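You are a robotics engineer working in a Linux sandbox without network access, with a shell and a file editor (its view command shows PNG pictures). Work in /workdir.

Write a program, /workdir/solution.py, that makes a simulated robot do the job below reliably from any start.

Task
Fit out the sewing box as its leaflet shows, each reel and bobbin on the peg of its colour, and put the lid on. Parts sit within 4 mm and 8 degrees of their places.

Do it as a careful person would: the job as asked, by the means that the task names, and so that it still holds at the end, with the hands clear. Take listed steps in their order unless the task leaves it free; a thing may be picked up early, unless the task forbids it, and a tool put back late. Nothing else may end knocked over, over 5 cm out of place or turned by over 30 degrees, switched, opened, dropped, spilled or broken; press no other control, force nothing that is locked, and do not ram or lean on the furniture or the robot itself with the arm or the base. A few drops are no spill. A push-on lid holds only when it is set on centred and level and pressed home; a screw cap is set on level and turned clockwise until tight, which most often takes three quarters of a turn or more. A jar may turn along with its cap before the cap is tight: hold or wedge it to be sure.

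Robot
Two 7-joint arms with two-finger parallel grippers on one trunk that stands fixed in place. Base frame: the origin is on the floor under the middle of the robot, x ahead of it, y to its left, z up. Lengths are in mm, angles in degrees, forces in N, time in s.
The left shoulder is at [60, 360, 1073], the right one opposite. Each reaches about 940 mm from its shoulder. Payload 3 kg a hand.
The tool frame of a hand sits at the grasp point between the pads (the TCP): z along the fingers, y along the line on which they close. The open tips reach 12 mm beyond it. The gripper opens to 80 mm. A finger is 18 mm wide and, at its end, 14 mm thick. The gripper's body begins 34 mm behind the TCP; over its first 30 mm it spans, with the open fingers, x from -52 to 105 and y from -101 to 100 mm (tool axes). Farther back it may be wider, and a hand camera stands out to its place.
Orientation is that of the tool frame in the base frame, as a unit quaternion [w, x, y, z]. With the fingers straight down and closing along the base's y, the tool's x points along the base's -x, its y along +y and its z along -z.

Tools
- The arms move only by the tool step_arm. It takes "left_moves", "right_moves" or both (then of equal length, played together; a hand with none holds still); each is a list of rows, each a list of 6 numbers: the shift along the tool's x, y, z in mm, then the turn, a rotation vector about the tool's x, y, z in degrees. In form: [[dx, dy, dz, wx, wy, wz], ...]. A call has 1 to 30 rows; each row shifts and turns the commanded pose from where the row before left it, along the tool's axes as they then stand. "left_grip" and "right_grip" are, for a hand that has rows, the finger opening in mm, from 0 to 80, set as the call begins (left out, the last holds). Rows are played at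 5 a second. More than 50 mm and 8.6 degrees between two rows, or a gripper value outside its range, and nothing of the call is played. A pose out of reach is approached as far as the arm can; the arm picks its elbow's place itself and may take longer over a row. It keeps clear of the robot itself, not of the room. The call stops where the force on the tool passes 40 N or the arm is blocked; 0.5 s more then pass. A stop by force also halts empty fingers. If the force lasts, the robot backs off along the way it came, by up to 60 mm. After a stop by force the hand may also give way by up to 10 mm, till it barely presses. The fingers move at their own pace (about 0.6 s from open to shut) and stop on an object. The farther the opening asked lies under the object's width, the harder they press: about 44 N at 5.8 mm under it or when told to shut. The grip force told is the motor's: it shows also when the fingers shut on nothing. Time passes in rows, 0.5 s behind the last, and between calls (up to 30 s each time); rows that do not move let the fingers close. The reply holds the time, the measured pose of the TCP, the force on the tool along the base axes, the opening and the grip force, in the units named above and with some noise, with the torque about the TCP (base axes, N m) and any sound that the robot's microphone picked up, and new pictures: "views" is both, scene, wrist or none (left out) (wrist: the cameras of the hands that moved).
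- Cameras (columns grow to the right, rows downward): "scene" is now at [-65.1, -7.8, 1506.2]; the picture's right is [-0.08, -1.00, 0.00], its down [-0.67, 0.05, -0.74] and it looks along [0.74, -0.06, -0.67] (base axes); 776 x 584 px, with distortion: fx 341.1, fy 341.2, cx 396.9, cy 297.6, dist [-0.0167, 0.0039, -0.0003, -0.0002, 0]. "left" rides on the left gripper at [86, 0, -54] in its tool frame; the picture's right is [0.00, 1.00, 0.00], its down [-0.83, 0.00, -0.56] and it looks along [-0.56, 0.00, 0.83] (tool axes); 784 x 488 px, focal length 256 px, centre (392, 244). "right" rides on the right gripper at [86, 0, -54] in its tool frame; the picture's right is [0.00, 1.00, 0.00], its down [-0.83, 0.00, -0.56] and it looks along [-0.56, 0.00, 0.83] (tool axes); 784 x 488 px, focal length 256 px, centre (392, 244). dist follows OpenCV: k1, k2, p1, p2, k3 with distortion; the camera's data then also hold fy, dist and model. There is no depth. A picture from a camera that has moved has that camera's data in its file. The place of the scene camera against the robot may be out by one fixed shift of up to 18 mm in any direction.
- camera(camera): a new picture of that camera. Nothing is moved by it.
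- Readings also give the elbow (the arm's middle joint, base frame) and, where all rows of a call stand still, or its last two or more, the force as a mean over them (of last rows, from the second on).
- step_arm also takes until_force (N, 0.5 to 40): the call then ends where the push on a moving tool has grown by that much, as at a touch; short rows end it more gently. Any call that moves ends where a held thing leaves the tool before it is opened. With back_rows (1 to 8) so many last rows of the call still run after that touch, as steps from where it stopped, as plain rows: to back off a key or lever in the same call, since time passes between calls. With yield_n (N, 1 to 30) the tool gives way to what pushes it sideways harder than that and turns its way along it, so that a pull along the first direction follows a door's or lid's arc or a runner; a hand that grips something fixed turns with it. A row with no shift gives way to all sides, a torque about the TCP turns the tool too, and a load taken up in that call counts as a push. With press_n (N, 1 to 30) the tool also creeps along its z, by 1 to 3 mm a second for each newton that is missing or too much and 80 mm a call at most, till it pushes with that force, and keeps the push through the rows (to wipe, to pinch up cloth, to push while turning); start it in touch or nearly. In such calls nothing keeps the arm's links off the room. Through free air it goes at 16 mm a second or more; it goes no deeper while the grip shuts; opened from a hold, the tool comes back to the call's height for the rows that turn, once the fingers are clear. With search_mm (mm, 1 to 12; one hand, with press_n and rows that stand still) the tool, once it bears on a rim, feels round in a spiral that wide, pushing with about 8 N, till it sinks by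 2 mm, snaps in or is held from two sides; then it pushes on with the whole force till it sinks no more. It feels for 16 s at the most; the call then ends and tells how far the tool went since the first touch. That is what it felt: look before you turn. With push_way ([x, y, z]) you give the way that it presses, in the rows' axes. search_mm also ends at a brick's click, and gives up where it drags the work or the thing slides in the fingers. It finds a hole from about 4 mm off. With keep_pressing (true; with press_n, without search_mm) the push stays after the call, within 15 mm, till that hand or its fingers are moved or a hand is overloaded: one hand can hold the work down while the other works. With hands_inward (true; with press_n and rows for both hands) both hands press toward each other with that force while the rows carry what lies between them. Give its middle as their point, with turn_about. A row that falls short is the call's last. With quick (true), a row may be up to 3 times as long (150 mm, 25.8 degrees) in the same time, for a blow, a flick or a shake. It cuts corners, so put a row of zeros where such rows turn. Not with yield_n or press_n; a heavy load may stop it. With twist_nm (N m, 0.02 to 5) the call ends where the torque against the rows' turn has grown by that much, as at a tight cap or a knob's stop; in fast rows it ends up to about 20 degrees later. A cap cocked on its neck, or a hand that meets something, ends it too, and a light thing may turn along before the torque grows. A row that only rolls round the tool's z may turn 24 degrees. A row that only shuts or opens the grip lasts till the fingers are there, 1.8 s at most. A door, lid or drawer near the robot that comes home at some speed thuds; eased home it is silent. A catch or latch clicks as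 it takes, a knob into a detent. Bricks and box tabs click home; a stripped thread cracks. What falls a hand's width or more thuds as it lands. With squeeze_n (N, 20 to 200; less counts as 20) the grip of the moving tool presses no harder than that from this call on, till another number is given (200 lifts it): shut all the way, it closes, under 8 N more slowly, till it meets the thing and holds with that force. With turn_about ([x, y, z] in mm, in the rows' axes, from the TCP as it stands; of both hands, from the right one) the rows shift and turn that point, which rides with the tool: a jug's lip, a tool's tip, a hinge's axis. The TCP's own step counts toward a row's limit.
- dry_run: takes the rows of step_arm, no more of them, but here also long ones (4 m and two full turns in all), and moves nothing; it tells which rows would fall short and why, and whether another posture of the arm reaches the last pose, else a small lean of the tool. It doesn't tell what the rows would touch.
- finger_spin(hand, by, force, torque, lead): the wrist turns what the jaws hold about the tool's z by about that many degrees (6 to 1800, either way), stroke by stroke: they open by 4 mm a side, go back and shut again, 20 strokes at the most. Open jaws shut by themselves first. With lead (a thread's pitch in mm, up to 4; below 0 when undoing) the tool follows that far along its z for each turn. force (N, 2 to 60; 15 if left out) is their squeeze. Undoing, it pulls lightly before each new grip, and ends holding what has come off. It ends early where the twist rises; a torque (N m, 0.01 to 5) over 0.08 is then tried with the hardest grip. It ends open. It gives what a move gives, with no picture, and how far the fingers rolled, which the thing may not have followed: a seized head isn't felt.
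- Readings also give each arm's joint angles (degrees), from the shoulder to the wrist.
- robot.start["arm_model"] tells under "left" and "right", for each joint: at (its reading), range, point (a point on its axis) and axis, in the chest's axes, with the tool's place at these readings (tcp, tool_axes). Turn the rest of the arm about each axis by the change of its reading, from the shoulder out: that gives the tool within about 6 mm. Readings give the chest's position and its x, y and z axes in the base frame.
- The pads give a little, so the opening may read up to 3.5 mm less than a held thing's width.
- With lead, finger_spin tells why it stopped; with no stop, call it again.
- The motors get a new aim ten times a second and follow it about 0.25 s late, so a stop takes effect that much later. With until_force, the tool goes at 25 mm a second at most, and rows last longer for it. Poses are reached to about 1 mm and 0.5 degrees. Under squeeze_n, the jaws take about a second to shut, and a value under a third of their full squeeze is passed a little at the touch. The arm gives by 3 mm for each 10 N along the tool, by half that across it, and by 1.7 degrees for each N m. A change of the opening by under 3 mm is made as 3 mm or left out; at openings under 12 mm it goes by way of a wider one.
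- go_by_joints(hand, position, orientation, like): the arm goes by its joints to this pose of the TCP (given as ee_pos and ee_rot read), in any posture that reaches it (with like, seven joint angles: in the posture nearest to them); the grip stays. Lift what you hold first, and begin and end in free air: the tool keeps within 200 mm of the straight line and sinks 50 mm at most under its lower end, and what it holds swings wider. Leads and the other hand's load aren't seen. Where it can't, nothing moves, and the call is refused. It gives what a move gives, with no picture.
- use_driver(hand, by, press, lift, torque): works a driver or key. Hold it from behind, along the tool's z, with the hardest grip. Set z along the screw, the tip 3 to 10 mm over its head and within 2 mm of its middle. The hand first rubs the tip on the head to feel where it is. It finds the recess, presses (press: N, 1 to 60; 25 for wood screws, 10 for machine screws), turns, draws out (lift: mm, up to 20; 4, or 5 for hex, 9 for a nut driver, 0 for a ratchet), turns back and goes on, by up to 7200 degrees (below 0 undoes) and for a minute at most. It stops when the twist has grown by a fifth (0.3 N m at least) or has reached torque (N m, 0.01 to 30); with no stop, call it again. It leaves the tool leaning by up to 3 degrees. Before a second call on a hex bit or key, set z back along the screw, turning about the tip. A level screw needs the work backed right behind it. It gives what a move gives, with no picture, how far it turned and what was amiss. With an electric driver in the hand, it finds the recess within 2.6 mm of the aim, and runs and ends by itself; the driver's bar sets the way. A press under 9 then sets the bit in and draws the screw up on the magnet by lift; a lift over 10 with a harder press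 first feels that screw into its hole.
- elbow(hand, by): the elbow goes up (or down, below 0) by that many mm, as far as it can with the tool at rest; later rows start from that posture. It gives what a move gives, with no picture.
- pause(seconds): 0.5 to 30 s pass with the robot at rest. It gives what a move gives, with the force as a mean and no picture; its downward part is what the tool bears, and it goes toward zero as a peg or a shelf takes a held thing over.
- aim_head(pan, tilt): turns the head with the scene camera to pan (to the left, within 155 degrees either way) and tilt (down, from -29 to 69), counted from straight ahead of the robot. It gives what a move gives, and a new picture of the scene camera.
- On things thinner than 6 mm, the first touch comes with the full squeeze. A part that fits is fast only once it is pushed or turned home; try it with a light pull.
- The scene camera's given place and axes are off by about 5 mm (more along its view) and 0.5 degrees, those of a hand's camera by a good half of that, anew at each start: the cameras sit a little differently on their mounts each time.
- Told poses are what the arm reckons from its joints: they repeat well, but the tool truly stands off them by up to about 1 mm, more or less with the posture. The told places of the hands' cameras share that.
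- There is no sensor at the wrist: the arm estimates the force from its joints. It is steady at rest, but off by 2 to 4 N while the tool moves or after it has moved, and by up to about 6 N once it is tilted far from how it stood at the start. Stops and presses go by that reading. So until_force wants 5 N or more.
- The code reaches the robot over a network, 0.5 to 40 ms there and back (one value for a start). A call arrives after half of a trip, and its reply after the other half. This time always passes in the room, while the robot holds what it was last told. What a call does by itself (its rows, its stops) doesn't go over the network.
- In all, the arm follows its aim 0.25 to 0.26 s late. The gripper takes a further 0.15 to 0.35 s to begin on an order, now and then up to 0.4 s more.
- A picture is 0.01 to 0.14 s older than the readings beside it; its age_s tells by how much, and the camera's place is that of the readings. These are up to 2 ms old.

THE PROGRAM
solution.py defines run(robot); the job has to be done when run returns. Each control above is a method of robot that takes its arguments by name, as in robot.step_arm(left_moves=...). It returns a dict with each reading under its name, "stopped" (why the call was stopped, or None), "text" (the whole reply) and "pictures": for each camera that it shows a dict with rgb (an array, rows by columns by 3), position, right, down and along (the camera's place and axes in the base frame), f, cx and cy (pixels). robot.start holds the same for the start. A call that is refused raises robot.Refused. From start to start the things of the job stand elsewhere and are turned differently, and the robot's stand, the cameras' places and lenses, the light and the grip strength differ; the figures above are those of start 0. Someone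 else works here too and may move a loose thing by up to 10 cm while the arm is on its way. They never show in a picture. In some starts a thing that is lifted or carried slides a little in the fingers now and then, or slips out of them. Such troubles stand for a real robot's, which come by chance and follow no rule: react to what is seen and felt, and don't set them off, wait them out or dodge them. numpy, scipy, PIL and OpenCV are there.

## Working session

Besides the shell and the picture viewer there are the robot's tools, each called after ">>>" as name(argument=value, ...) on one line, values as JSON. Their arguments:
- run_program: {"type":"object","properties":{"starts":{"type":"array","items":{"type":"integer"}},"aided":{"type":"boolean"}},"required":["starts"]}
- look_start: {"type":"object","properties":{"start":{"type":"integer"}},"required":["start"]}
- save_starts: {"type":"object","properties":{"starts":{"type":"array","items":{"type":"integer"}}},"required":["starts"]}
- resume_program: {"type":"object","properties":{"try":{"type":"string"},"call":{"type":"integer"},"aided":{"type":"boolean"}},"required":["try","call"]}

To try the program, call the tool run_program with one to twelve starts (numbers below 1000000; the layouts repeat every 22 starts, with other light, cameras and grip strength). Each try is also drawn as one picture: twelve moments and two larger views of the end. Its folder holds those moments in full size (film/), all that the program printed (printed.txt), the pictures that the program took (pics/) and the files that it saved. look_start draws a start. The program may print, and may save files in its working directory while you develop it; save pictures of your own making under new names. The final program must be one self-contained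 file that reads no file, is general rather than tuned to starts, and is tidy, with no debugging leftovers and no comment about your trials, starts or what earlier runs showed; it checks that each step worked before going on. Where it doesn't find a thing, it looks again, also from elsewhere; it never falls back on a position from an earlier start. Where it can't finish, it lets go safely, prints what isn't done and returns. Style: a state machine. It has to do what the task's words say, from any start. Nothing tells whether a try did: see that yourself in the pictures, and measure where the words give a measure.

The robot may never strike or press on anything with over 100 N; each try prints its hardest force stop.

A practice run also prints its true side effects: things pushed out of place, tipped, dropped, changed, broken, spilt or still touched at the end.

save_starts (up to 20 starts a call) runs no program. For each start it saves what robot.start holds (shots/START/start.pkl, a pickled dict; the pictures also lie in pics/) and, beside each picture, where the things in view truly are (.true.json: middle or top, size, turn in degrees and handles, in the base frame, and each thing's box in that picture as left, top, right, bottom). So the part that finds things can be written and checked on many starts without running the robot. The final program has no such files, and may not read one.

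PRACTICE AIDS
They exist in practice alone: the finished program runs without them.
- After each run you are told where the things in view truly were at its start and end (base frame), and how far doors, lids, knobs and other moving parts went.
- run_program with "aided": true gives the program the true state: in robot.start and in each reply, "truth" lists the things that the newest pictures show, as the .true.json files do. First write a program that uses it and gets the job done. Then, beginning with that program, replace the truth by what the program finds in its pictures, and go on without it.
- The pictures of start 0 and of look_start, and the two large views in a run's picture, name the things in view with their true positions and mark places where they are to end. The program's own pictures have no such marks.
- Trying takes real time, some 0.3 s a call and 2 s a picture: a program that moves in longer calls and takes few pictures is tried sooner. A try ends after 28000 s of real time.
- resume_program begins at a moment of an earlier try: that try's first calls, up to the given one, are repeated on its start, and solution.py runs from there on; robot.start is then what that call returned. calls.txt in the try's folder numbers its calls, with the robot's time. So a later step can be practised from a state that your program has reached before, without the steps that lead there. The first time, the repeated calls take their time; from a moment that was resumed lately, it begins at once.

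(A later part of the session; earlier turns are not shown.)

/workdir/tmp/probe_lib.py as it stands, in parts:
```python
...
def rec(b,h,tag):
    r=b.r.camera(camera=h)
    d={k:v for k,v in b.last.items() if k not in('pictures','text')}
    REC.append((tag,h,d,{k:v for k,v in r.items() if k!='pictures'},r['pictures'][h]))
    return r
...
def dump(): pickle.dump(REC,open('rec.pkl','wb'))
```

>>> run_program(starts=[0])

```text
start 0: the program ran to its end; ended at 160 s after 169 calls; force stops 0; side effects: none; picture: runs/005_start0/film.png
truly, at the start (base frame, mm): long divider middle [701.0, 200.0, 755.0], turned -87.0 degrees; short divider middle [633.0, 196.0, 755.0], turned -87.0 degrees; short divider middle [667.0, 198.0, 755.0], turned -87.0 degrees; peg rack middle [640.0, -37.0, 773.0], turned -89.0 degrees; cotton reel middle [835.0, -348.0, 758.0], turned 84.0 degrees; plastic bobbin middle [597.0, -234.0, 746.0], turned 128.0 degrees; cotton reel middle [698.0, -186.0, 758.0], turned 100.0 degrees; plastic bobbin middle [638.0, -382.0, 746.0], turned 62.0 degrees; cotton reel middle [717.0, -343.0, 758.0], turned 64.0 degrees; plastic bobbin middle [621.0, -188.0, 746.0], turned 79.0 degrees; cotton reel middle [688.0, -283.0, 758.0], turned 83.0 degrees; plastic bobbin middle [632.0, -330.0, 746.0], turned 64.0 degrees; brass thimble middle [811.0, -287.0, 751.0], turned 53.0 degrees; needle case middle [776.0, -358.0, 768.0], turned 65.0 degrees; felt pincushion middle [899.0, -289.0, 758.0], turned -93.0 degrees; round tape measure middle [762.0, -202.0, 750.0], turned -78.0 degrees
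truly, at the end (base frame, mm): long divider middle [701.0, 200.0, 755.0], turned -87.0 degrees; short divider middle [633.0, 196.0, 755.0], turned -87.0 degrees; short divider middle [667.0, 198.0, 755.0], turned -87.0 degrees; peg rack middle [640.0, -37.0, 773.0], turned -89.0 degrees; cotton reel middle [835.0, -348.0, 758.0], turned 84.0 degrees; plastic bobbin middle [597.0, -234.0, 746.0], turned 128.0 degrees; cotton reel middle [697.0, -186.0, 758.0], turned 100.0 degrees; plastic bobbin middle [638.0, -382.0, 746.0], turned 62.0 degrees; cotton reel middle [717.0, -343.0, 758.0], turned 64.0 degrees; plastic bobbin middle [621.0, -188.0, 746.0], turned 79.0 degrees; cotton reel middle [687.0, -283.0, 758.0], turned 82.0 degrees; plastic bobbin middle [632.0, -330.0, 746.0], turned 64.0 degrees; brass thimble middle [811.0, -287.0, 751.0], turned 53.0 degrees; needle case middle [776.0, -358.0, 768.0], turned 65.0 degrees; felt pincushion middle [899.0, -289.0, 758.0], turned -93.0 degrees; round tape measure middle [762.0, -202.0, 750.0], turned -78.0 degrees
0.16] None [27.9, 38.1, -13.3, 99.0, 11.9, 44.2, 69.0] 108.5
left go [784.1 240.  921.8] err [ 0.6 -0.9  0.7] rot [ 0.12  0.13 -0.1 ] None [13.3, 37.1, -4.2, 89.8, 1.0, 43.4, 9.3] 112.0
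left go [859.3 240.  938.7] err [-0.2  0.1  2.2] rot [-0.11  0.3  -0.02] None [12.4, 46.1, -4.8, 74.9, 0.4, 39.6, 9.4] 113.9
left go [784.  281.5 920.1] err [ 0.5 -1.5  1.5] rot [-0.11 -0.33 -0.05] None [-1.4, 34.9, 8.0, 95.7, 3.2, 35.8, -27.9] 116.4
left go [794.1 130.  911.8] err [-0.2 -0.2  1.1] rot [0.34 0.24 0.03] None [20.4, 44.8, -3.2, 77.7, -1.6, 48.3, 19.3] 118.9
left go [810.   18.  878.7] err [ 0.4 -0.8  1.6] rot [0.19 0.03 0.06] None [21.9, 54.9, 3.9, 68.7, -4.9, 36.7, 2.0] 121.4
left go [852.   27.1 856.2] err [ 0.1 -0.2  1.4] rot [0.37 0.14 0.11] None [19.9, 62.5, 4.3, 62.6, -4.7, 25.3, -0.3] 123.4
left go [794.  -13.3 898.7] err [ 0.4 -0.1  1. ] rot [-0.1   0.09 -0.18] None [10.6, 59.2, 23.8, 60.5, -6.9, 49.3, -45.4] 126.4
left go [880.6  80.  963.9] err [ 0.2 -0.5  1.4] rot [-0.44 -0.13  0.21] None [30.1, 53.3, -15.8, 68.7, -7.5, 22.1, 31.1] 130.1
left go [ 949.8  120.  1047.5] err [-0.3 -1.   1.7] rot [-0.02  0.25  0.26] None [27.1, 61.8, -24.0, 52.7, -9.6, 11.4, 35.2] 132.2
left go [963.6 120.  939.5] err [-1.3  0.4  8. ] rot [ 0.   -0.44  0.  ] None [20.9, 81.4, -20.8, 27.7, -5.8, 19.9, 32.3] 134.8
left go [ 938.4   24.4 1027.5] err [-2.4  0.3  8. ] rot [ 0.09 -0.5   0.14] None [27.8, 70.1, -18.2, 38.8, -5.7, 13.7, 25.9] 137.1
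left go [955.2  23.2 911.2] err [-16.5   1.4 105.4] rot [-1.59 -8.65  0.09] None [25.0, 79.1, -16.4, 23.4, -4.0, 21.1, 23.7] 139.2
left go [861.5 100.  966.2] err [-23.5   1.4  89.1] rot [-1.37 -8.68  0.23] None [34.2, 36.9, -19.2, 83.8, -3.6, 24.1, 25.8] 142.8
left go [ 500  300 1000] err [-23.9   0.7  28.9] rot [-1.38 -8.95  0.  ] None [30.6, -25.2, -22.9, 151.9, -14.0, 43.4, 18.4] 146.6
left go [ 500  300 1000] err [-25.    1.8  28.9] rot [-1.38 -8.83  0.  ] None [30.5, -25.4, -22.9, 152.0, -14.0, 43.6, 18.4] 148.1
left go [ 500  300 1000] err [-24.9   2.2  28.9] rot [-1.38 -8.83  0.  ] None [30.5, -25.4, -22.9, 152.0, -14.0, 43.6, 18.3] 150.7
left go [ 500  300 1000] err [-24.9   2.3  28.9] rot [-1.38 -8.83  0.  ] None [30.5, -25.4, -22.9, 152.0, -14.0, 43.6, 18.3] 153.3
left go [ 500  300 1000] err [-24.9   2.3  28.9] rot [-1.38 -8.83  0.  ] None [30.5, -25.4, -22.9, 152.0, -14.0, 43.6, 18.3] 155.9
left go [ 500  300 1000] err [-24.9   2.3  28.9] rot [-1.38 -8.83  0.  ] None [30.5, -25.4, -22.9, 152.0, -14.0, 43.6, 18.3] 158.6
```

```bash
cd /workdir; ls runs/005_start0; head -32 runs/005_start0/printed.txt | cut -c1-150; cat > tmp/leaf.py <<'E'
import pickle,numpy as np,cv2
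REC=pickle.load(open('runs/005_start0/rec.pkl','rb'))
print(REC[0][3].keys())
TL=np.array([1169.42,145.63,1006.83]);BL=np.array([1025.71,175.03,743.47]);BR=np.array([949.1,-240.25,743.64])
S=4
u,v=np.meshgrid(np.arange(-40,420*S+40)/S/420,np.arange(-40,300*S+40)/S/300)
Pw=TL+u[...,None]*(BR-BL)+v[...,None]*(BL-TL)
ims=[];W=[]
for tag,h,d,r,p in REC:
    if tag!='leaf':continue
    D=Pw-p['position'];z=D@p['along']
    x=(p['cx']+p['f']*(D@p['right'])/z).astype('f4');y=(p['cy']+p['f']*(D@p['down'])/z).astype('f4')
    im=cv2.remap(p['rgb'],x,y,cv2.INTER_LANCZOS4)
    J=np.abs(np.gradient(x,axis=1)*np.gradient(y,axis=0)-np.gradient(x,axis=0)*np.gradient(y,axis=1))
    ok=(x>2)&(x<781)&(y>2)&(y<470)&(z>0)&~((y>315)&(np.abs(x-392)>90)&(np.abs(x-392)<170+(y-315)*0.9))
    ims.append(im);W.append(J*ok)
W=np.array(W);ims=np.array(ims)
out=np.zeros_like(ims[0])
ys=[0,460,820,1280];xs=[0,460,860,1260,1760]
for i in range(3):
  for j in range(4):
    sl=(slice(ys[i],ys[i+1]),slice(xs[j],xs[j+1]))
    k=np.argmax([np.percentile(w[sl],12) for w in W]);out[sl]=ims[k][sl]
out=np.clip(out*1.5,0,255).astype('u1')
cv2.imwrite('tmp/leaflet.png',out[...,::-1])
E
python3 tmp/leaf.py
```

```text
calls.txt
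film
film.png
pics
printed.txt
rec.pkl
solution.py
left go [ 450  450 1050] err [-0.1 -0.1  0. ] rot [-0.34  0.   -0.11] None [3.0, -25.3, -15.4, 147.0, -7.4, 57.8, -7.1] 2.1
right go [ 726. -280.  906.] err [ 0.1 -1.4  1.7] rot [ 0.11 -0.11  0.  ] None [3.7, 31.6, 3.4, 98.6, -2.3, 49.8, 8.1] 5.0
right go [ 674.5 -257.   846. ] err [0.  0.  0.2] rot [-0.22 -0.06  0.02] None [1.2, 31.0, 8.6, 110.9, -7.4, 38.7, -15.5] 8.3
right go [ 694.5 -243.   846. ] err [-0.4 -0.3 -0.8] rot [ 0.25  0.05 -0.02] None [12.5, 33.8, -2.2, 105.6, 2.3, 40.7, 38.9] 11.6
right go [ 794.1 -330.   861.8] err [ 0.1 -0.4  0.4] rot [0.08 0.02 0.35] None [0.3, 42.5, 2.3, 90.3, -2.8, 37.3, 3.8] 14.1
right go [ 859.3 -290.   878.7] err [-0.2 -0.6 -0.8] rot [0.23 0.3  0.04] None [4.3, 50.1, 1.1, 77.5, -4.1, 32.8, 7.9] 16.0
right go [ 706. -200.  816.] err [0.1 0.1 0.1] rot [-0.11 -0.11  0.  ] None [11.3, 40.0, 2.8, 99.8, -3.0, 40.2, 15.9] 18.5
right go [ 676. -220.  786.] err [ 1.1 -0.2  2.8] rot [-0.11 -0.34  0.  ] None [10.2, 38.6, 2.6, 107.6, -3.2, 33.6, 14.9] 20.4
right go [ 726. -100.  846.] err [ 0.3 -0.7  0.1] rot [-0.11  0.11  0.  ] None [18.4, 44.9, 3.6, 85.6, -3.3, 49.8, 23.1] 22.9
right go [726. -40. 846.] err [ 0.7 -0.5  0.5] rot [-0.11  0.   -0.11] None [22.8, 49.6, 3.9, 77.0, -3.8, 53.6, 27.6] 24.8
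right go [726.  30. 846.] err [-0.2 -0.1 -0.2] rot [-0.11  0.11  0.  ] None [27.7, 57.3, 4.2, 62.9, -4.1, 60.0, 32.1] 26.9
right go [617.  -40.  850.1] err [ 0.7 -0.9  0.4] rot [ 0.24  0.05 -0.08] None [34.1, 29.9, -4.2, 116.1, -14.8, 21.6, 43.9] 29.2
right go [601.4 -40.  835.1] err [ 1.  -1.8  0.3] rot [-0.03  0.2   0.11] None [68.8, 38.8, -41.2, 124.7, -33.7, -4.6, 74.7] 32.1
right go [646. -40. 846.] err [ 0.9 -0.8  0.2] rot [-0.11  0.23 -0.23] None [21.5, 37.4, 7.9, 99.3, -6.8, 43.9, 32.9] 34.6
right go [ 654.9 -105.3  846. ] err [ 1.1 -0.4  0.6] rot [-0.01 -0.16 -0.14] None [1.6, 36.7, 23.3, 104.4, -20.4, 42.9, -44.0] 39.3
right go [747.  -78.5 861.8] err [0.4 0.2 0.1] rot [-0.09  0.28 -0.11] None [4.1, 47.3, 21.6, 84.9, -13.3, 43.3, -32.6] 41.8
right go [810.  -18.  878.7] err [ 0.6 -0.3  0. ] rot [ 0.16  0.22 -0.22] None [17.9, 55.4, 9.6, 68.4, -11.3, 37.1, 5.1] 44.5
right go [811.3  42.6 867.4] err [ 0.4 -0.6  0.7] rot [-0.21  0.13 -0.2 ] None [23.5, 61.5, 7.6, 60.6, -12.8, 33.7, 10.0] 46.4
right go [852.  -57.1 856.2] err [0.4 1.2 0.8] rot [-0.23  0.03 -0.06] None [13.8, 60.3, 10.0, 67.5, -11.9, 23.1, 1.2] 49.3
right go [794.   -6.7 878.7] err [ 0.7 -0.6 -0.2] rot [-0.01 -0.11 -0.02] None [5.0, 60.2, 29.6, 64.6, -13.5, 46.4, -43.8] 53.0
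right go [ 880.6 -100.   963.9] err [ 0.2 -0.6 -0.2] rot [-0.03 -0.24 -0.25] None [25.6, 51.2, -11.3, 71.5, -14.5, 20.5, 33.7] 56.9
right go [ 939.8 -180.  1047.5] err [-0.1 -0.9  0.9] rot [ 0.21 -0.   -0.14] None [22.5, 53.8, -19.8, 66.3, -17.0, 3.2, 36.2] 59.3
right go [ 953.6 -180.   939.5] err [ 0.4 -0.2  2.8] rot [-0.15 -0.03 -0.21] None [18.8, 67.1, -16.0, 54.5, -15.0, 6.4, 34.1] 61.4
right go [936.7 -66.8 997.5] err [ 0.4 -0.2  0.2] rot [ 0.23  0.13 -0.26] None [18.1, 66.0, -2.1, 50.4, -17.5, 4.0, 20.6] 63.9
right go [943.4 -65.  911.2] err [-1.6 -0.7  9.1] rot [ 0.43 -0.95 -0.15] None [19.5, 82.0, -3.7, 27.8, -2.6, 19.3, 8.0] 66.3
right go [ 861.5 -100.   946.2] err [-2.3 -1.5  7.6] rot [ 0.34 -0.96 -0.38] None [27.8, 49.3, -12.8, 72.9, -2.6, 29.5, 24.3] 69.0
right go [ 500 -300 1000] err [-3.4 -0.4  0.1] rot [ 0.34 -1.26  0.  ] None [23.4, -14.0, -15.7, 145.3, -5.0, 47.0, 11.5] 72.7
right go [ 500 -300 1000] err [-3.2 -0.6  0.4] rot [ 0.23 -1.15 -0.11] None [23.4, -13.9, -15.6, 145.0, -4.9, 47.3, 11.5] 73.4
right go [ 500 -300 1000] err [-3.2 -0.5  0.4] rot [ 0.23 -1.15 -0.11] None [23.4, -13.9, -15.6, 145.0, -4.9, 47.3, 11.5] 75.8
right go [ 500 -300 1000] err [-3.2 -0.5  0.4] rot [ 0.23 -1.15 -0.11] None [23.4, -13.9, -15.6, 145.1, -4.9, 47.3, 11.5] 78.4
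right go [ 500 -300 1000] err [-3.2 -0.5  0.4] rot [ 0.23 -1.15 -0.11] None [23.4, -13.9, -15.6, 145.1, -4.9, 47.3, 11.5] 80.8
right go [ 500 -300 1000] err [-3.2 -0.5  0.4] rot [ 0.23 -1.15 -0.11] None [23.4, -13.9, -15.6, 145.0, -4.9, 47.3, 11.5] 83.8
dict_keys(['stopped', 'text', 'taken'])
```

View /workdir/tmp/leaflet.png

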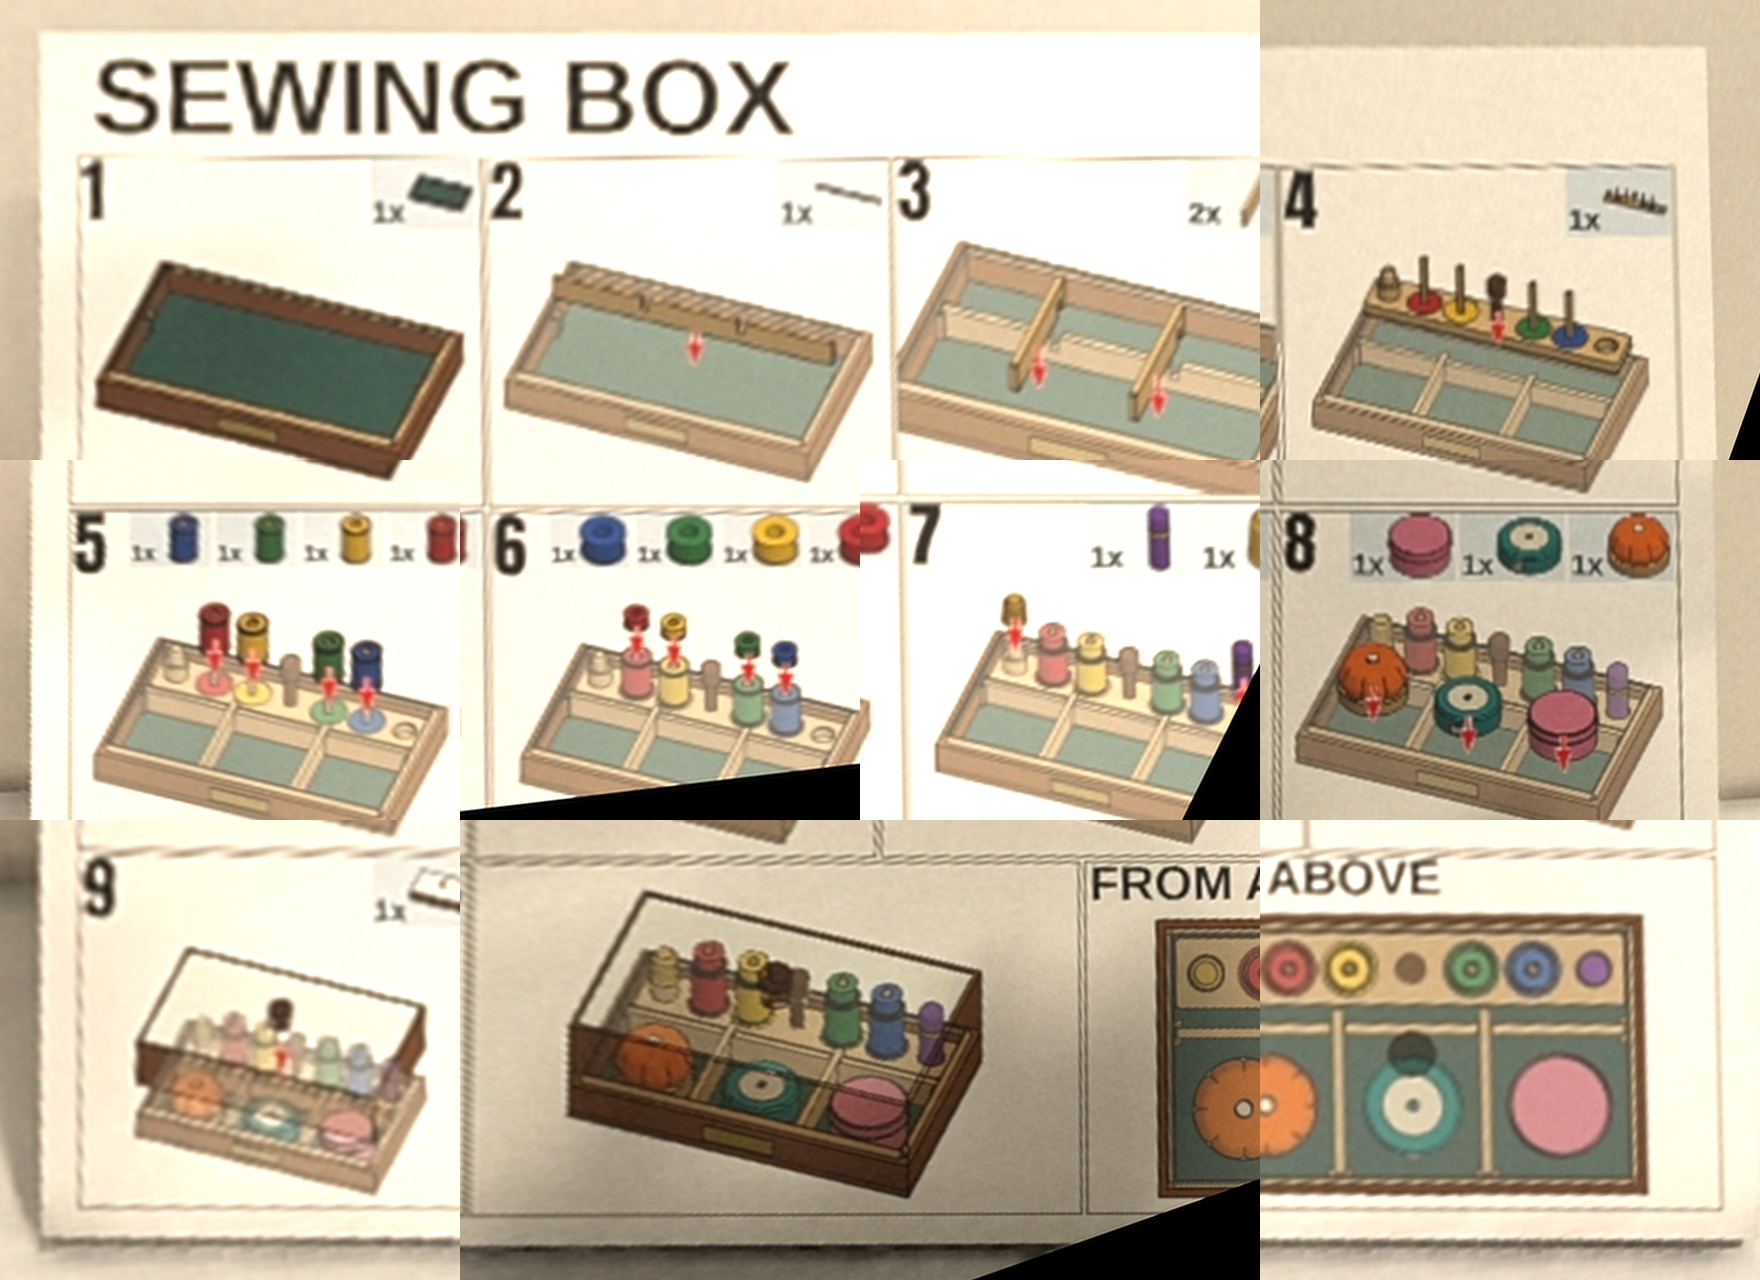

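```bash
cd /workdir; cat > tmp/sheet.py <<'E'
import pickle,numpy as np,cv2,sys
# sheet.py rec out scale cols idx[@crop]...
REC=pickle.load(open(sys.argv[1],'rb'));out=sys.argv[2];sc=float(sys.argv[3]);cols=int(sys.argv[4])
ims=[]
for a in sys.argv[5:]:
    crop=None
    if '@' in a: a,c=a.split('@');crop=[int(x) for x in c.split(',')]
    im=REC[int(a)][4]['rgb'][::-1,::-1,::-1]
    im=(255*np.clip(im/255.*1.25,0,1)**0.8).astype('u1')
    if crop: im=im[crop[1]:crop[3],crop[0]:crop[2]]
    im=cv2.resize(im,None,fx=sc,fy=sc,interpolation=cv2.INTER_CUBIC)
    cv2.putText(im,a,(5,20),0,0.7,(0,255,255),2);ims.append(im)
H=max(i.shape[0] for i in ims); W=max(i.shape[1] for i in ims)
ims=[cv2.copyMakeBorder(i,0,H-i.shape[0],0,W-i.shape[1],0) for i in ims]
while len(ims)%cols: ims.append(ims[0]*0)
cv2.imwrite(out,np.vstack([np.hstack(ims[i:i+cols]) for i in range(0,len(ims),cols)]))
E
python3 tmp/sheet.py runs/005_start0/rec.pkl tmp/a.png 1 2 3 4 5 6 8 11 15 18;python3 tmp/sheet.py runs/005_start0/rec.pkl tmp/b.png 1 2 31 33 35 37 38 42 43 17
```

```text
(no output)
```

View /workdir/tmp/a.png

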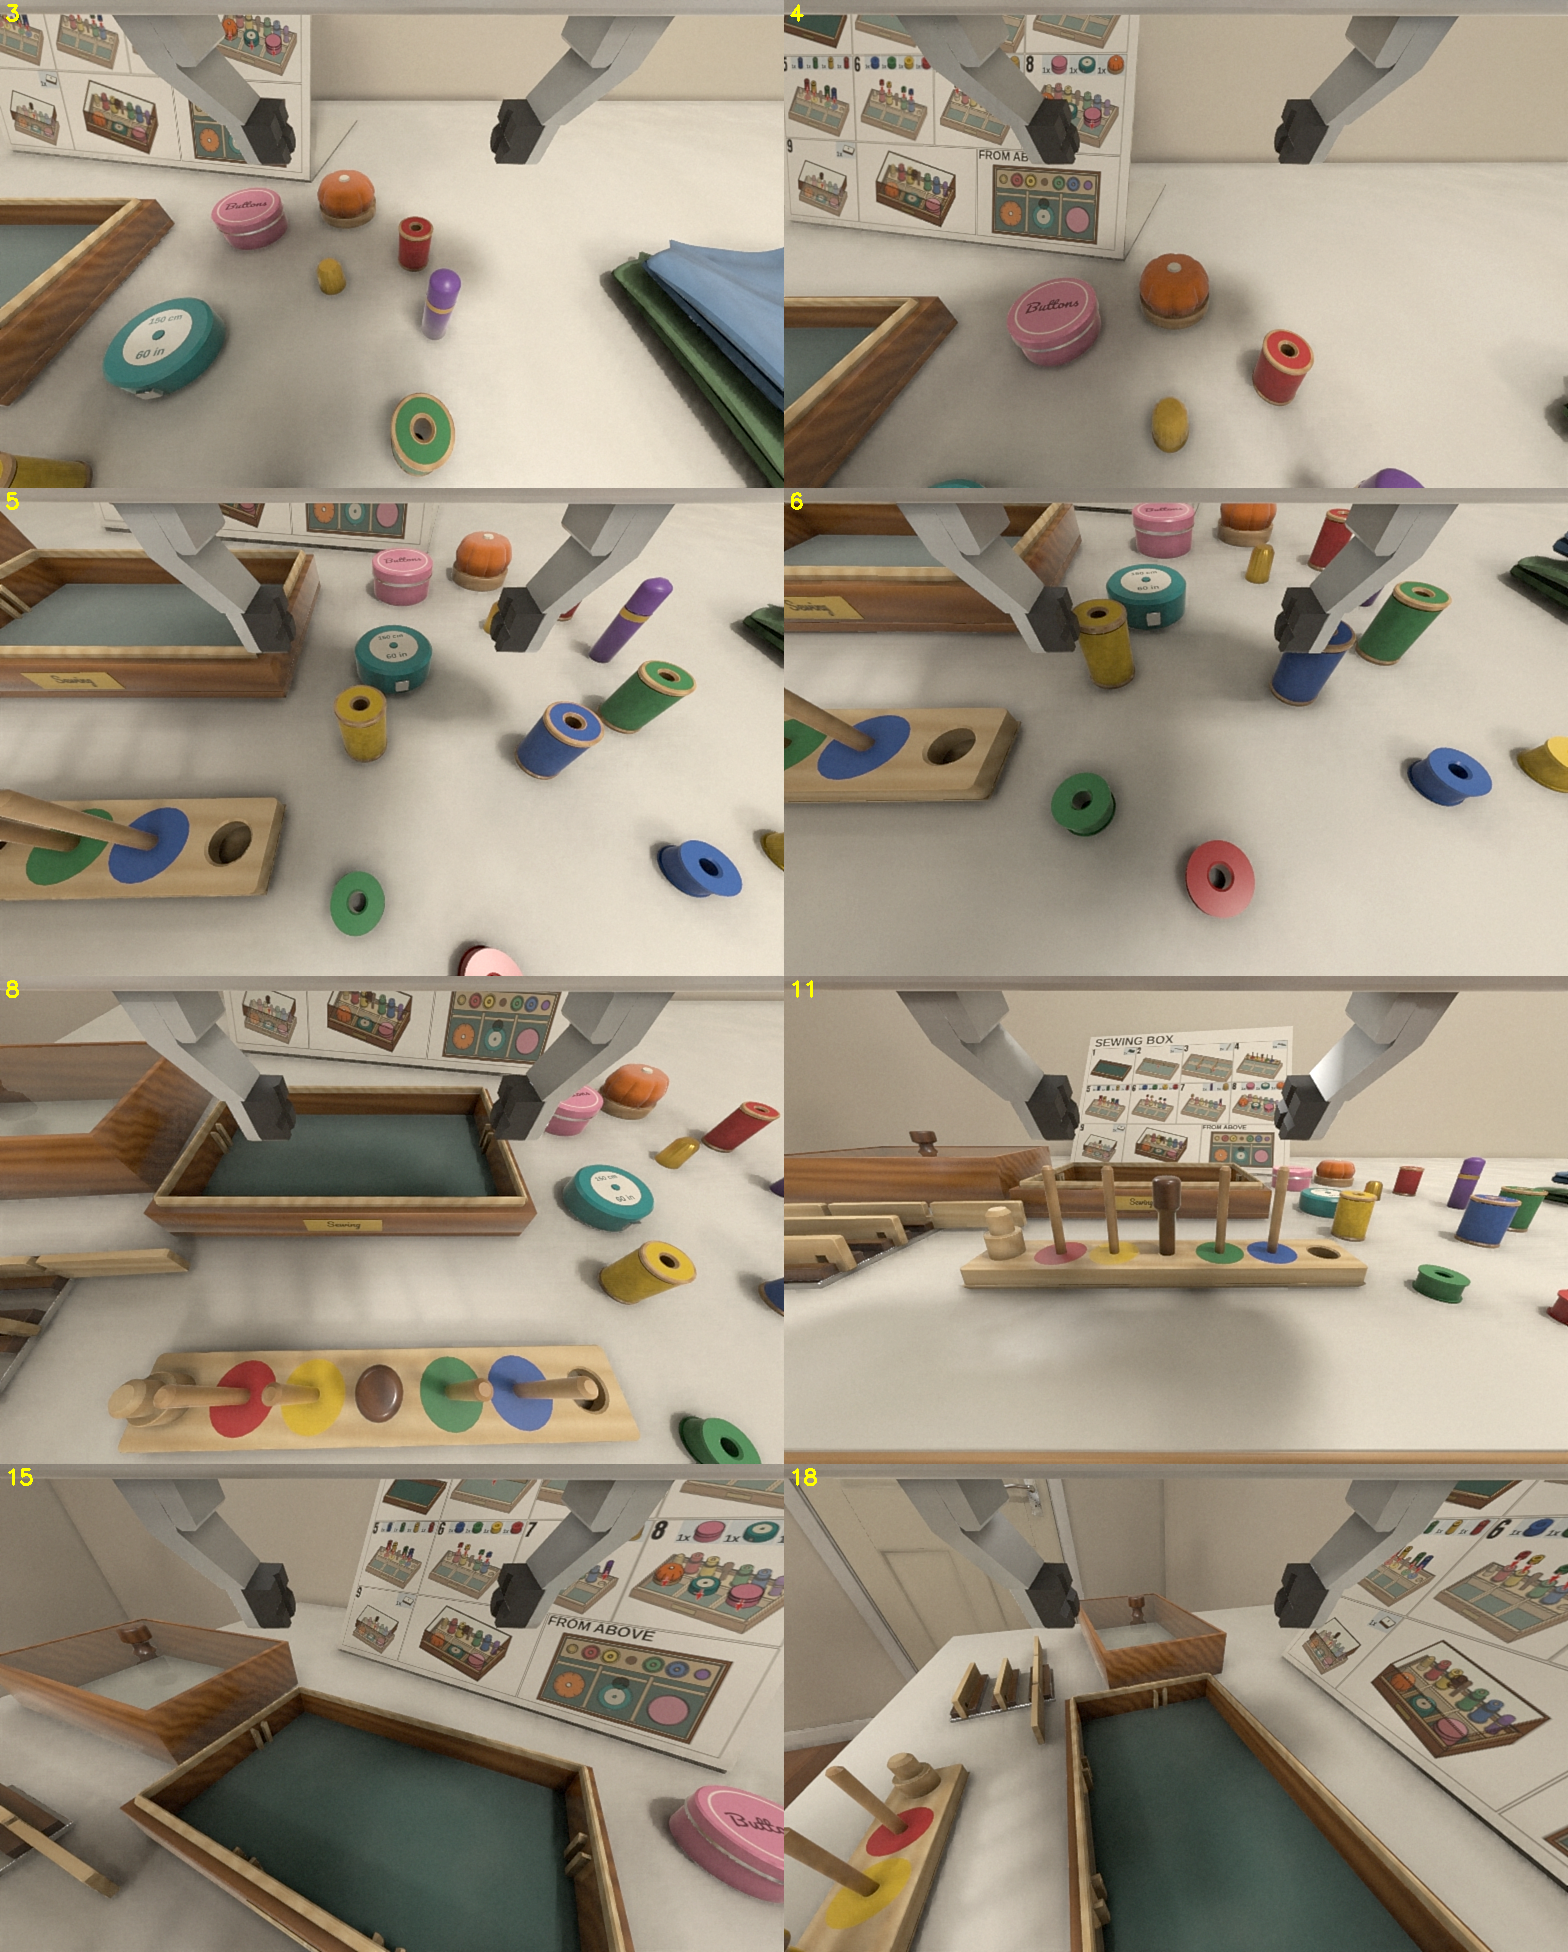

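View /workdir/tmp/b.png

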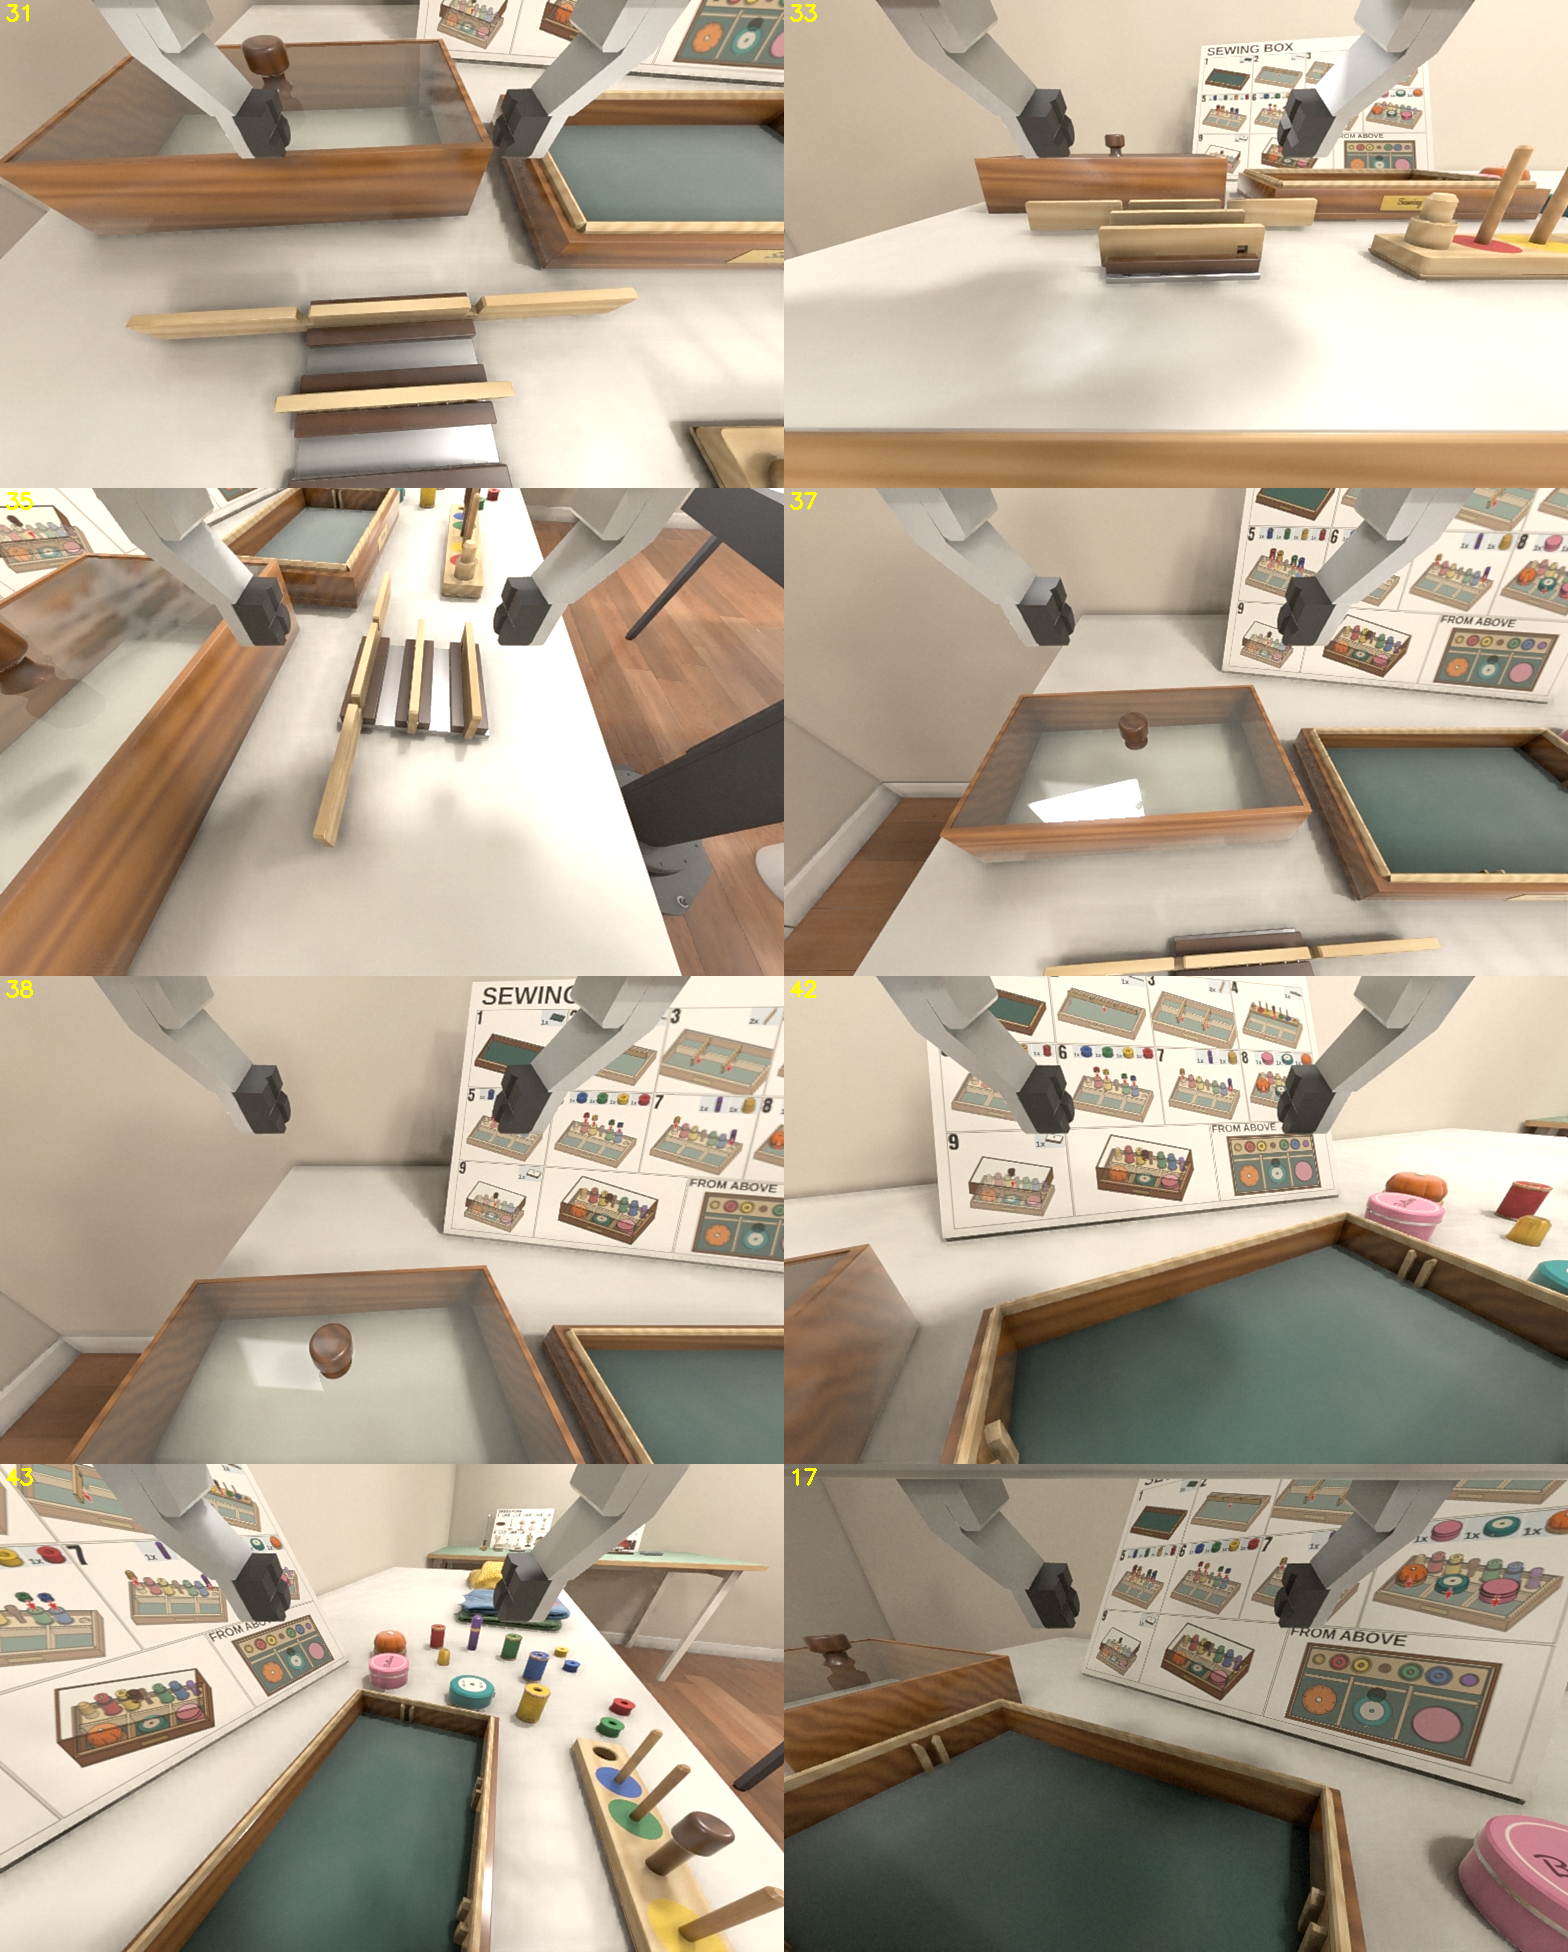

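```bash
cd /workdir; cat > tmp/ba.py <<'E'
import pickle,numpy as np,cv2,sys
from scipy.spatial.transform import Rotation as Rot
from scipy.optimize import least_squares
from scipy.sparse import lil_matrix
np.set_printoptions(precision=2,suppress=True,linewidth=200)
cv2.setNumThreads(2)
path=sys.argv[1]
REC=pickle.load(open(path,'rb'))
for k in list(range(0,len(REC),6)):
    tag,h,d,r,p=REC[k]
    q=d[h+'_ee_rot'];R=Rot.from_quat([*q[1:],q[0]]).as_matrix()
    print(k,h,R.T@(p['position']-d[h+'_ee_pos']),R.T@p['along']*100,R.T@p['right']*100)
idx=[k for k,r in enumerate(REC) if not r[0].startswith('fing')]
sift=cv2.SIFT_create(contrastThreshold=0.015)
F={}
def Rc(p):
    M=np.array([p['right'],p['down'],p['along']]).T
    u,s,vt=np.linalg.svd(M);return u@vt
for k in idx:
    p=REC[k][4];g=cv2.cvtColor(p['rgb'],cv2.COLOR_RGB2GRAY)
    g=cv2.normalize(g,None,0,255,cv2.NORM_MINMAX)
    y,x=np.mgrid[:488,:784];m=((y<468)&~((y>312)&(np.abs(x-392)>85)&(np.abs(x-392)<170+(y-315)*0.9))).astype('u1')
    g2=cv2.resize(g,None,fx=2,fy=2,interpolation=cv2.INTER_CUBIC);m2=cv2.resize(m,None,fx=2,fy=2)
    kp,de=sift.detectAndCompute(g2,m2)
    o=np.argsort([-a.response for a in kp])[:1500]
    F[k]=((np.array([kp[i].pt for i in o])-0.25+0.5)/2-0.5,de[o])
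def rays(k,uv):
    p=REC[k][4];d=np.c_[(uv-[392,244])/p['f'],np.ones(len(uv))]@Rc(p).T
    return d/np.linalg.norm(d,axis=1)[:,None]
par={}
def find(a):
    while par.setdefault(a,a)!=a: a=par[a]
    return a
bf=cv2.BFMatcher()
for i in idx:
  for j in idx:
    if j<=i: continue
    b=REC[j][4]['position']-REC[i][4]['position']
    if np.linalg.norm(b)>260 or np.linalg.norm(b)<10: continue
    m=[a for a,c in bf.knnMatch(F[i][1],F[j][1],k=2) if a.distance<0.6*c.distance]
    if len(m)<8: continue
    a=np.array([x.queryIdx for x in m]);c=np.array([x.trainIdx for x in m])
    d1=rays(i,F[i][0][a]);d2=rays(j,F[j][0][c]);n=np.cross(d1,d2)
    e=np.abs(n@b)/np.linalg.norm(n,axis=1)
    for x,y_,ee in zip(a,c,e):
        if ee<9: par[find((i,x))]=find((j,y_))
tr={}
for a in list(par): tr.setdefault(find(a),[]).append(a)
obs=[];X=[]
for t in tr.values():
    if len(t)<3 or len(set(k for k,_ in t))<len(t): continue
    rs=[(REC[k][4]['position'],rays(k,F[k][0][[i]])[0]) for k,i in t]
    A=sum(np.eye(3)-np.outer(d,d) for o,d in rs);b=sum((np.eye(3)-np.outer(d,d))@o for o,d in rs)
    if np.linalg.eigvalsh(A)[0]<0.02: continue
    x=np.linalg.solve(A,b)
    if max(np.linalg.norm(np.cross(x-o,d)) for o,d in rs)>12 or x[2]<700: continue
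    for k,i in t: obs.append((k,len(X),*F[k][0][i]))
    X.append(x)
obs=np.array(obs);X=np.array(X);print(len(X),len(obs))
pickle.dump((obs,X),open(path+'.tracks','wb'))
E
time python3 tmp/ba.py runs/005_start0/rec.pkl
cat > tmp/ba2.py <<'E'
import pickle,numpy as np,sys
from scipy.spatial.transform import Rotation as Rot
import scipy.sparse as sp, scipy.sparse.linalg as spl
np.set_printoptions(precision=2,suppress=True,linewidth=200)
path=sys.argv[1]
REC=pickle.load(open(path,'rb'));obs,X=pickle.load(open(path+'.tracks','rb'))
def Rc(p):
    M=np.array([p['right'],p['down'],p['along']]).T
    u,s,vt=np.linalg.svd(M);return u@vt
N=len(REC);R0=np.array([Rc(r[4]) for r in REC]);C0=np.array([r[4]['position'] for r in REC]);H=np.array([r[1]=='right' for r in REC]).astype(int)
k=obs[:,0].astype(int);j=obs[:,1].astype(int);uv=obs[:,2:]
def poses(m,v):
    R=Rot.from_rotvec(v[:,3:],degrees=True).as_matrix()@R0@Rot.from_rotvec(m[H,3:6],degrees=True).as_matrix()
    C=C0+np.einsum('nij,nj->ni',R0,m[H,:3])+v[:,:3]
    return R,C
def res(m,v,X):
    R,C=poses(m,v);d=np.einsum('nij,ni->nj',R[k],X[j]-C[k]);n=d[:,:2]/d[:,2:]
    mm=m[H[k]]
    return n*(255.9+mm[:,6:7])*(1+mm[:,7:8]*0.01*(n**2).sum(1)[:,None])+[391.5,243.5]+mm[:,8:10]-uv
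for free in(1,0):
  m=np.zeros((2,10));v=np.zeros((N,6));Y=X.copy()
  for it in range(25):
    r=res(m,v,Y);e=np.linalg.norm(r,axis=1);s=3 if it<5 else 0.5
    w=1/np.sqrt(1+(e/s)**2)/0.35
    rows=[];cols=[];vals=[];n=len(r)
    def add(d,c):
        for a in range(2): rows.append(np.arange(n)*2+a);cols.append(c);vals.append(d[:,a]*w)
    for a in range(10):
        mm=m.copy();mm[:,a]+=1e-4;add((res(mm,v,Y)-r)/1e-4,H[k]*10+a)
    for a in range(6):
        vv=v.copy();vv[:,a]+=1e-4;add((res(m,vv,Y)-r)/1e-4,20+k*6+a)
    for a in range(3):
        yy=Y.copy();yy[:,a]+=1e-4;add((res(m,v,yy)-r)/1e-4,20+N*6+j*3+a)
    J=sp.csr_matrix((np.concatenate(vals),(np.concatenate(rows),np.concatenate(cols))),shape=(2*n,20+N*6+len(Y)*3))
    pr=np.r_[np.tile([1/5]*3+[1/1]*3+([1/3,1,1/3,1/3] if free else [1e3]*4),2),np.tile([1/0.5]*3+[1/0.07]*3,N),np.zeros(len(Y)*3)]**2
    x=np.r_[m.ravel(),v.ravel(),Y.ravel()]
    dx=spl.spsolve((J.T@J+sp.diags(pr+1e-6)).tocsc(),-(J.T@(r*w[:,None]).ravel()+pr*x))
    m+=dx[:20].reshape(2,10);v+=dx[20:20+N*6].reshape(N,6);Y+=dx[20+N*6:].reshape(-1,3)
  print('median',np.median(e));print(m);print(v.std(0))
for i in range(N):
    if (k==i).sum()>15: print(i,REC[i][0],REC[i][1],(k==i).sum(),v[i])
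R,C=poses(m,v)
pickle.dump((R,C,m,v,Y),open(path+'.ba','wb'))
E
time python3 tmp/ba2.py runs/005_start0/rec.pkl
```

```text
0 right [ 86.29   0.41 -53.97] [-56.11  -0.09  82.77] [ -0.09 100.     0.04]
6 right [ 86.49   0.18 -53.45] [-56.18   0.13  82.72] [ -0.03 100.    -0.18]
12 right [ 86.4    0.28 -53.9 ] [-56.2    0.03  82.72] [  0.09 100.     0.04]
18 right [ 86.27   0.24 -53.58] [-56.26   0.01  82.67] [ -0.11 100.    -0.1 ]
24 right [ 86.63   0.22 -54.07] [-56.28  -0.13  82.66] [ -0.27 100.    -0.04]
30 left [ 86.51   0.8  -54.33] [-56.28  -0.04  82.67] [ -0.1  100.    -0.03]
36 left [ 85.35   0.4  -54.13] [-56.29  -0.03  82.66] [ -0.14 100.01  -0.06]
42 left [ 86.41   0.92 -54.51] [-56.1   -0.27  82.78] [ -0.23 100.01   0.17]
48 left [ 86.35   0.83 -54.55] [-56.19  -0.14  82.72] [ -0.08 100.01   0.1 ]
54 left [ 85.93   0.85 -54.68] [-56.07  -0.    82.8 ] [ -0.1  100.    -0.05]
1477 7964
median 0.1686217659603414
[[ 0.21 -2.3   4.37  0.13  0.15 -0.03  0.23  0.01  0.16 -0.08]
 [ 0.41 -2.26  0.84 -0.42 -0.18 -0.09 -0.06 -0.03 -0.04 -0.12]]
[0.17 0.15 0.15 0.02 0.02 0.02]
median 0.1681940824240295
[[ 0.04 -2.18  4.58  0.14  0.15 -0.04  0.    0.    0.   -0.  ]
 [ 0.45 -2.18  0.72 -0.44 -0.18 -0.09  0.   -0.   -0.   -0.  ]]
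[0.16 0.16 0.15 0.02 0.02 0.02]
0 parts right 42 [-0.28  0.05 -0.02  0.01  0.04 -0.03]
1 parts right 17 [-0.48  0.25 -0.11  0.02  0.05 -0.  ]
2 parts right 17 [-0.11 -0.4   0.22 -0.04 -0.02  0.04]
3 parts right 77 [-0.18  0.29 -0.16  0.03  0.    0.01]
4 parts right 195 [-0.29 -0.08 -0.07  0.    0.    0.  ]
5 parts right 16 [ 0.21 -0.17  0.03 -0.08 -0.03  0.04]
7 rack right 110 [-0.02 -0.3   0.3  -0.01  0.    0.02]
8 rack right 101 [ 0.09 -0.11  0.43 -0.02  0.02 -0.03]
9 rack right 131 [ 0.21  0.06  0.26 -0.02  0.01 -0.05]
10 rack right 161 [-0.04 -0.1   0.04  0.   -0.02  0.01]
11 rack right 113 [ 0.36 -0.04  0.09 -0.   -0.04 -0.  ]
12 rack right 42 [ 0.06 -0.29 -0.28 -0.03 -0.05  0.01]
14 box right 29 [-0.33  0.19 -0.24 -0.04  0.01  0.02]
15 box right 301 [-0.07  0.24 -0.08 -0.01  0.02 -0.04]
16 box right 275 [-0.04  0.19  0.09  0.02 -0.   -0.01]
17 box right 285 [-0.12  0.17 -0.11  0.03 -0.    0.01]
18 box right 94 [-0.23  0.02 -0.15  0.01  0.02  0.01]
19 leaf right 500 [ 0.   -0.21 -0.09 -0.01  0.   -0.  ]
20 leaf right 170 [ 0.11 -0.12  0.34 -0.01  0.03  0.01]
21 leaf right 236 [-0.03 -0.34 -0.16  0.01 -0.02  0.02]
22 leaf right 305 [ 0.03  0.05 -0.   -0.    0.03  0.03]
23 leaf right 306 [ 0.   -0.12  0.34  0.02  0.02  0.01]
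24 leaf right 476 [-0.12 -0.05 -0.13 -0.03 -0.01 -0.02]
30 div left 103 [ 0.31 -0.21 -0.24 -0.01 -0.01  0.03]
31 div left 16 [ 0.31 -0.21  0.12 -0.02  0.03  0.04]
33 div left 35 [ 0.02 -0.1   0.14 -0.03 -0.01 -0.02]
37 lid left 182 [-0.13  0.06  0.04 -0.01  0.01  0.03]
38 lid left 299 [ 0.17  0.1   0.07 -0.01  0.03  0.  ]
39 lid left 89 [-0.13  0.26  0.03  0.02 -0.04 -0.01]
40 box left 263 [ 0.06 -0.12 -0.1  -0.01 -0.01  0.01]
41 box left 343 [-0.12  0.14 -0.1   0.   -0.01  0.01]
42 box left 339 [-0.1   0.06  0.07  0.02  0.01  0.02]
43 box left 135 [ 0.1   0.45 -0.04  0.02 -0.03  0.02]
44 leaf left 509 [ 0.06  0.04 -0.13  0.01 -0.   -0.02]
45 leaf left 231 [-0.03 -0.14  0.07  0.05  0.02 -0.02]
46 leaf left 225 [-0.    0.22 -0.11  0.02  0.01 -0.03]
47 leaf left 347 [ 0.09  0.05 -0.15  0.02 -0.03  0.  ]
48 leaf left 361 [ 0.1   0.27 -0.07  0.02 -0.01 -0.01]
49 leaf left 462 [ 0.11 -0.02 -0.    0.01 -0.02 -0.01]
real	0m21.825s
user	0m33.622s
sys	0m1.447s

real	0m43.047s
user	0m41.289s
sys	0m1.761s
```

```bash
cd /workdir; python3 tmp/sheet.py runs/005_start0/rec.pkl tmp/a.png 3 3 42@100,300,280,487 42@520,220,700,400 17@450,300,630,487 43@380,300,560,487 11@170,190,350,370 11@340,170,520,350 33@380,170,560,300 31@260,270,440,420 31@470,170,650,330
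```

```text
(no output)
```

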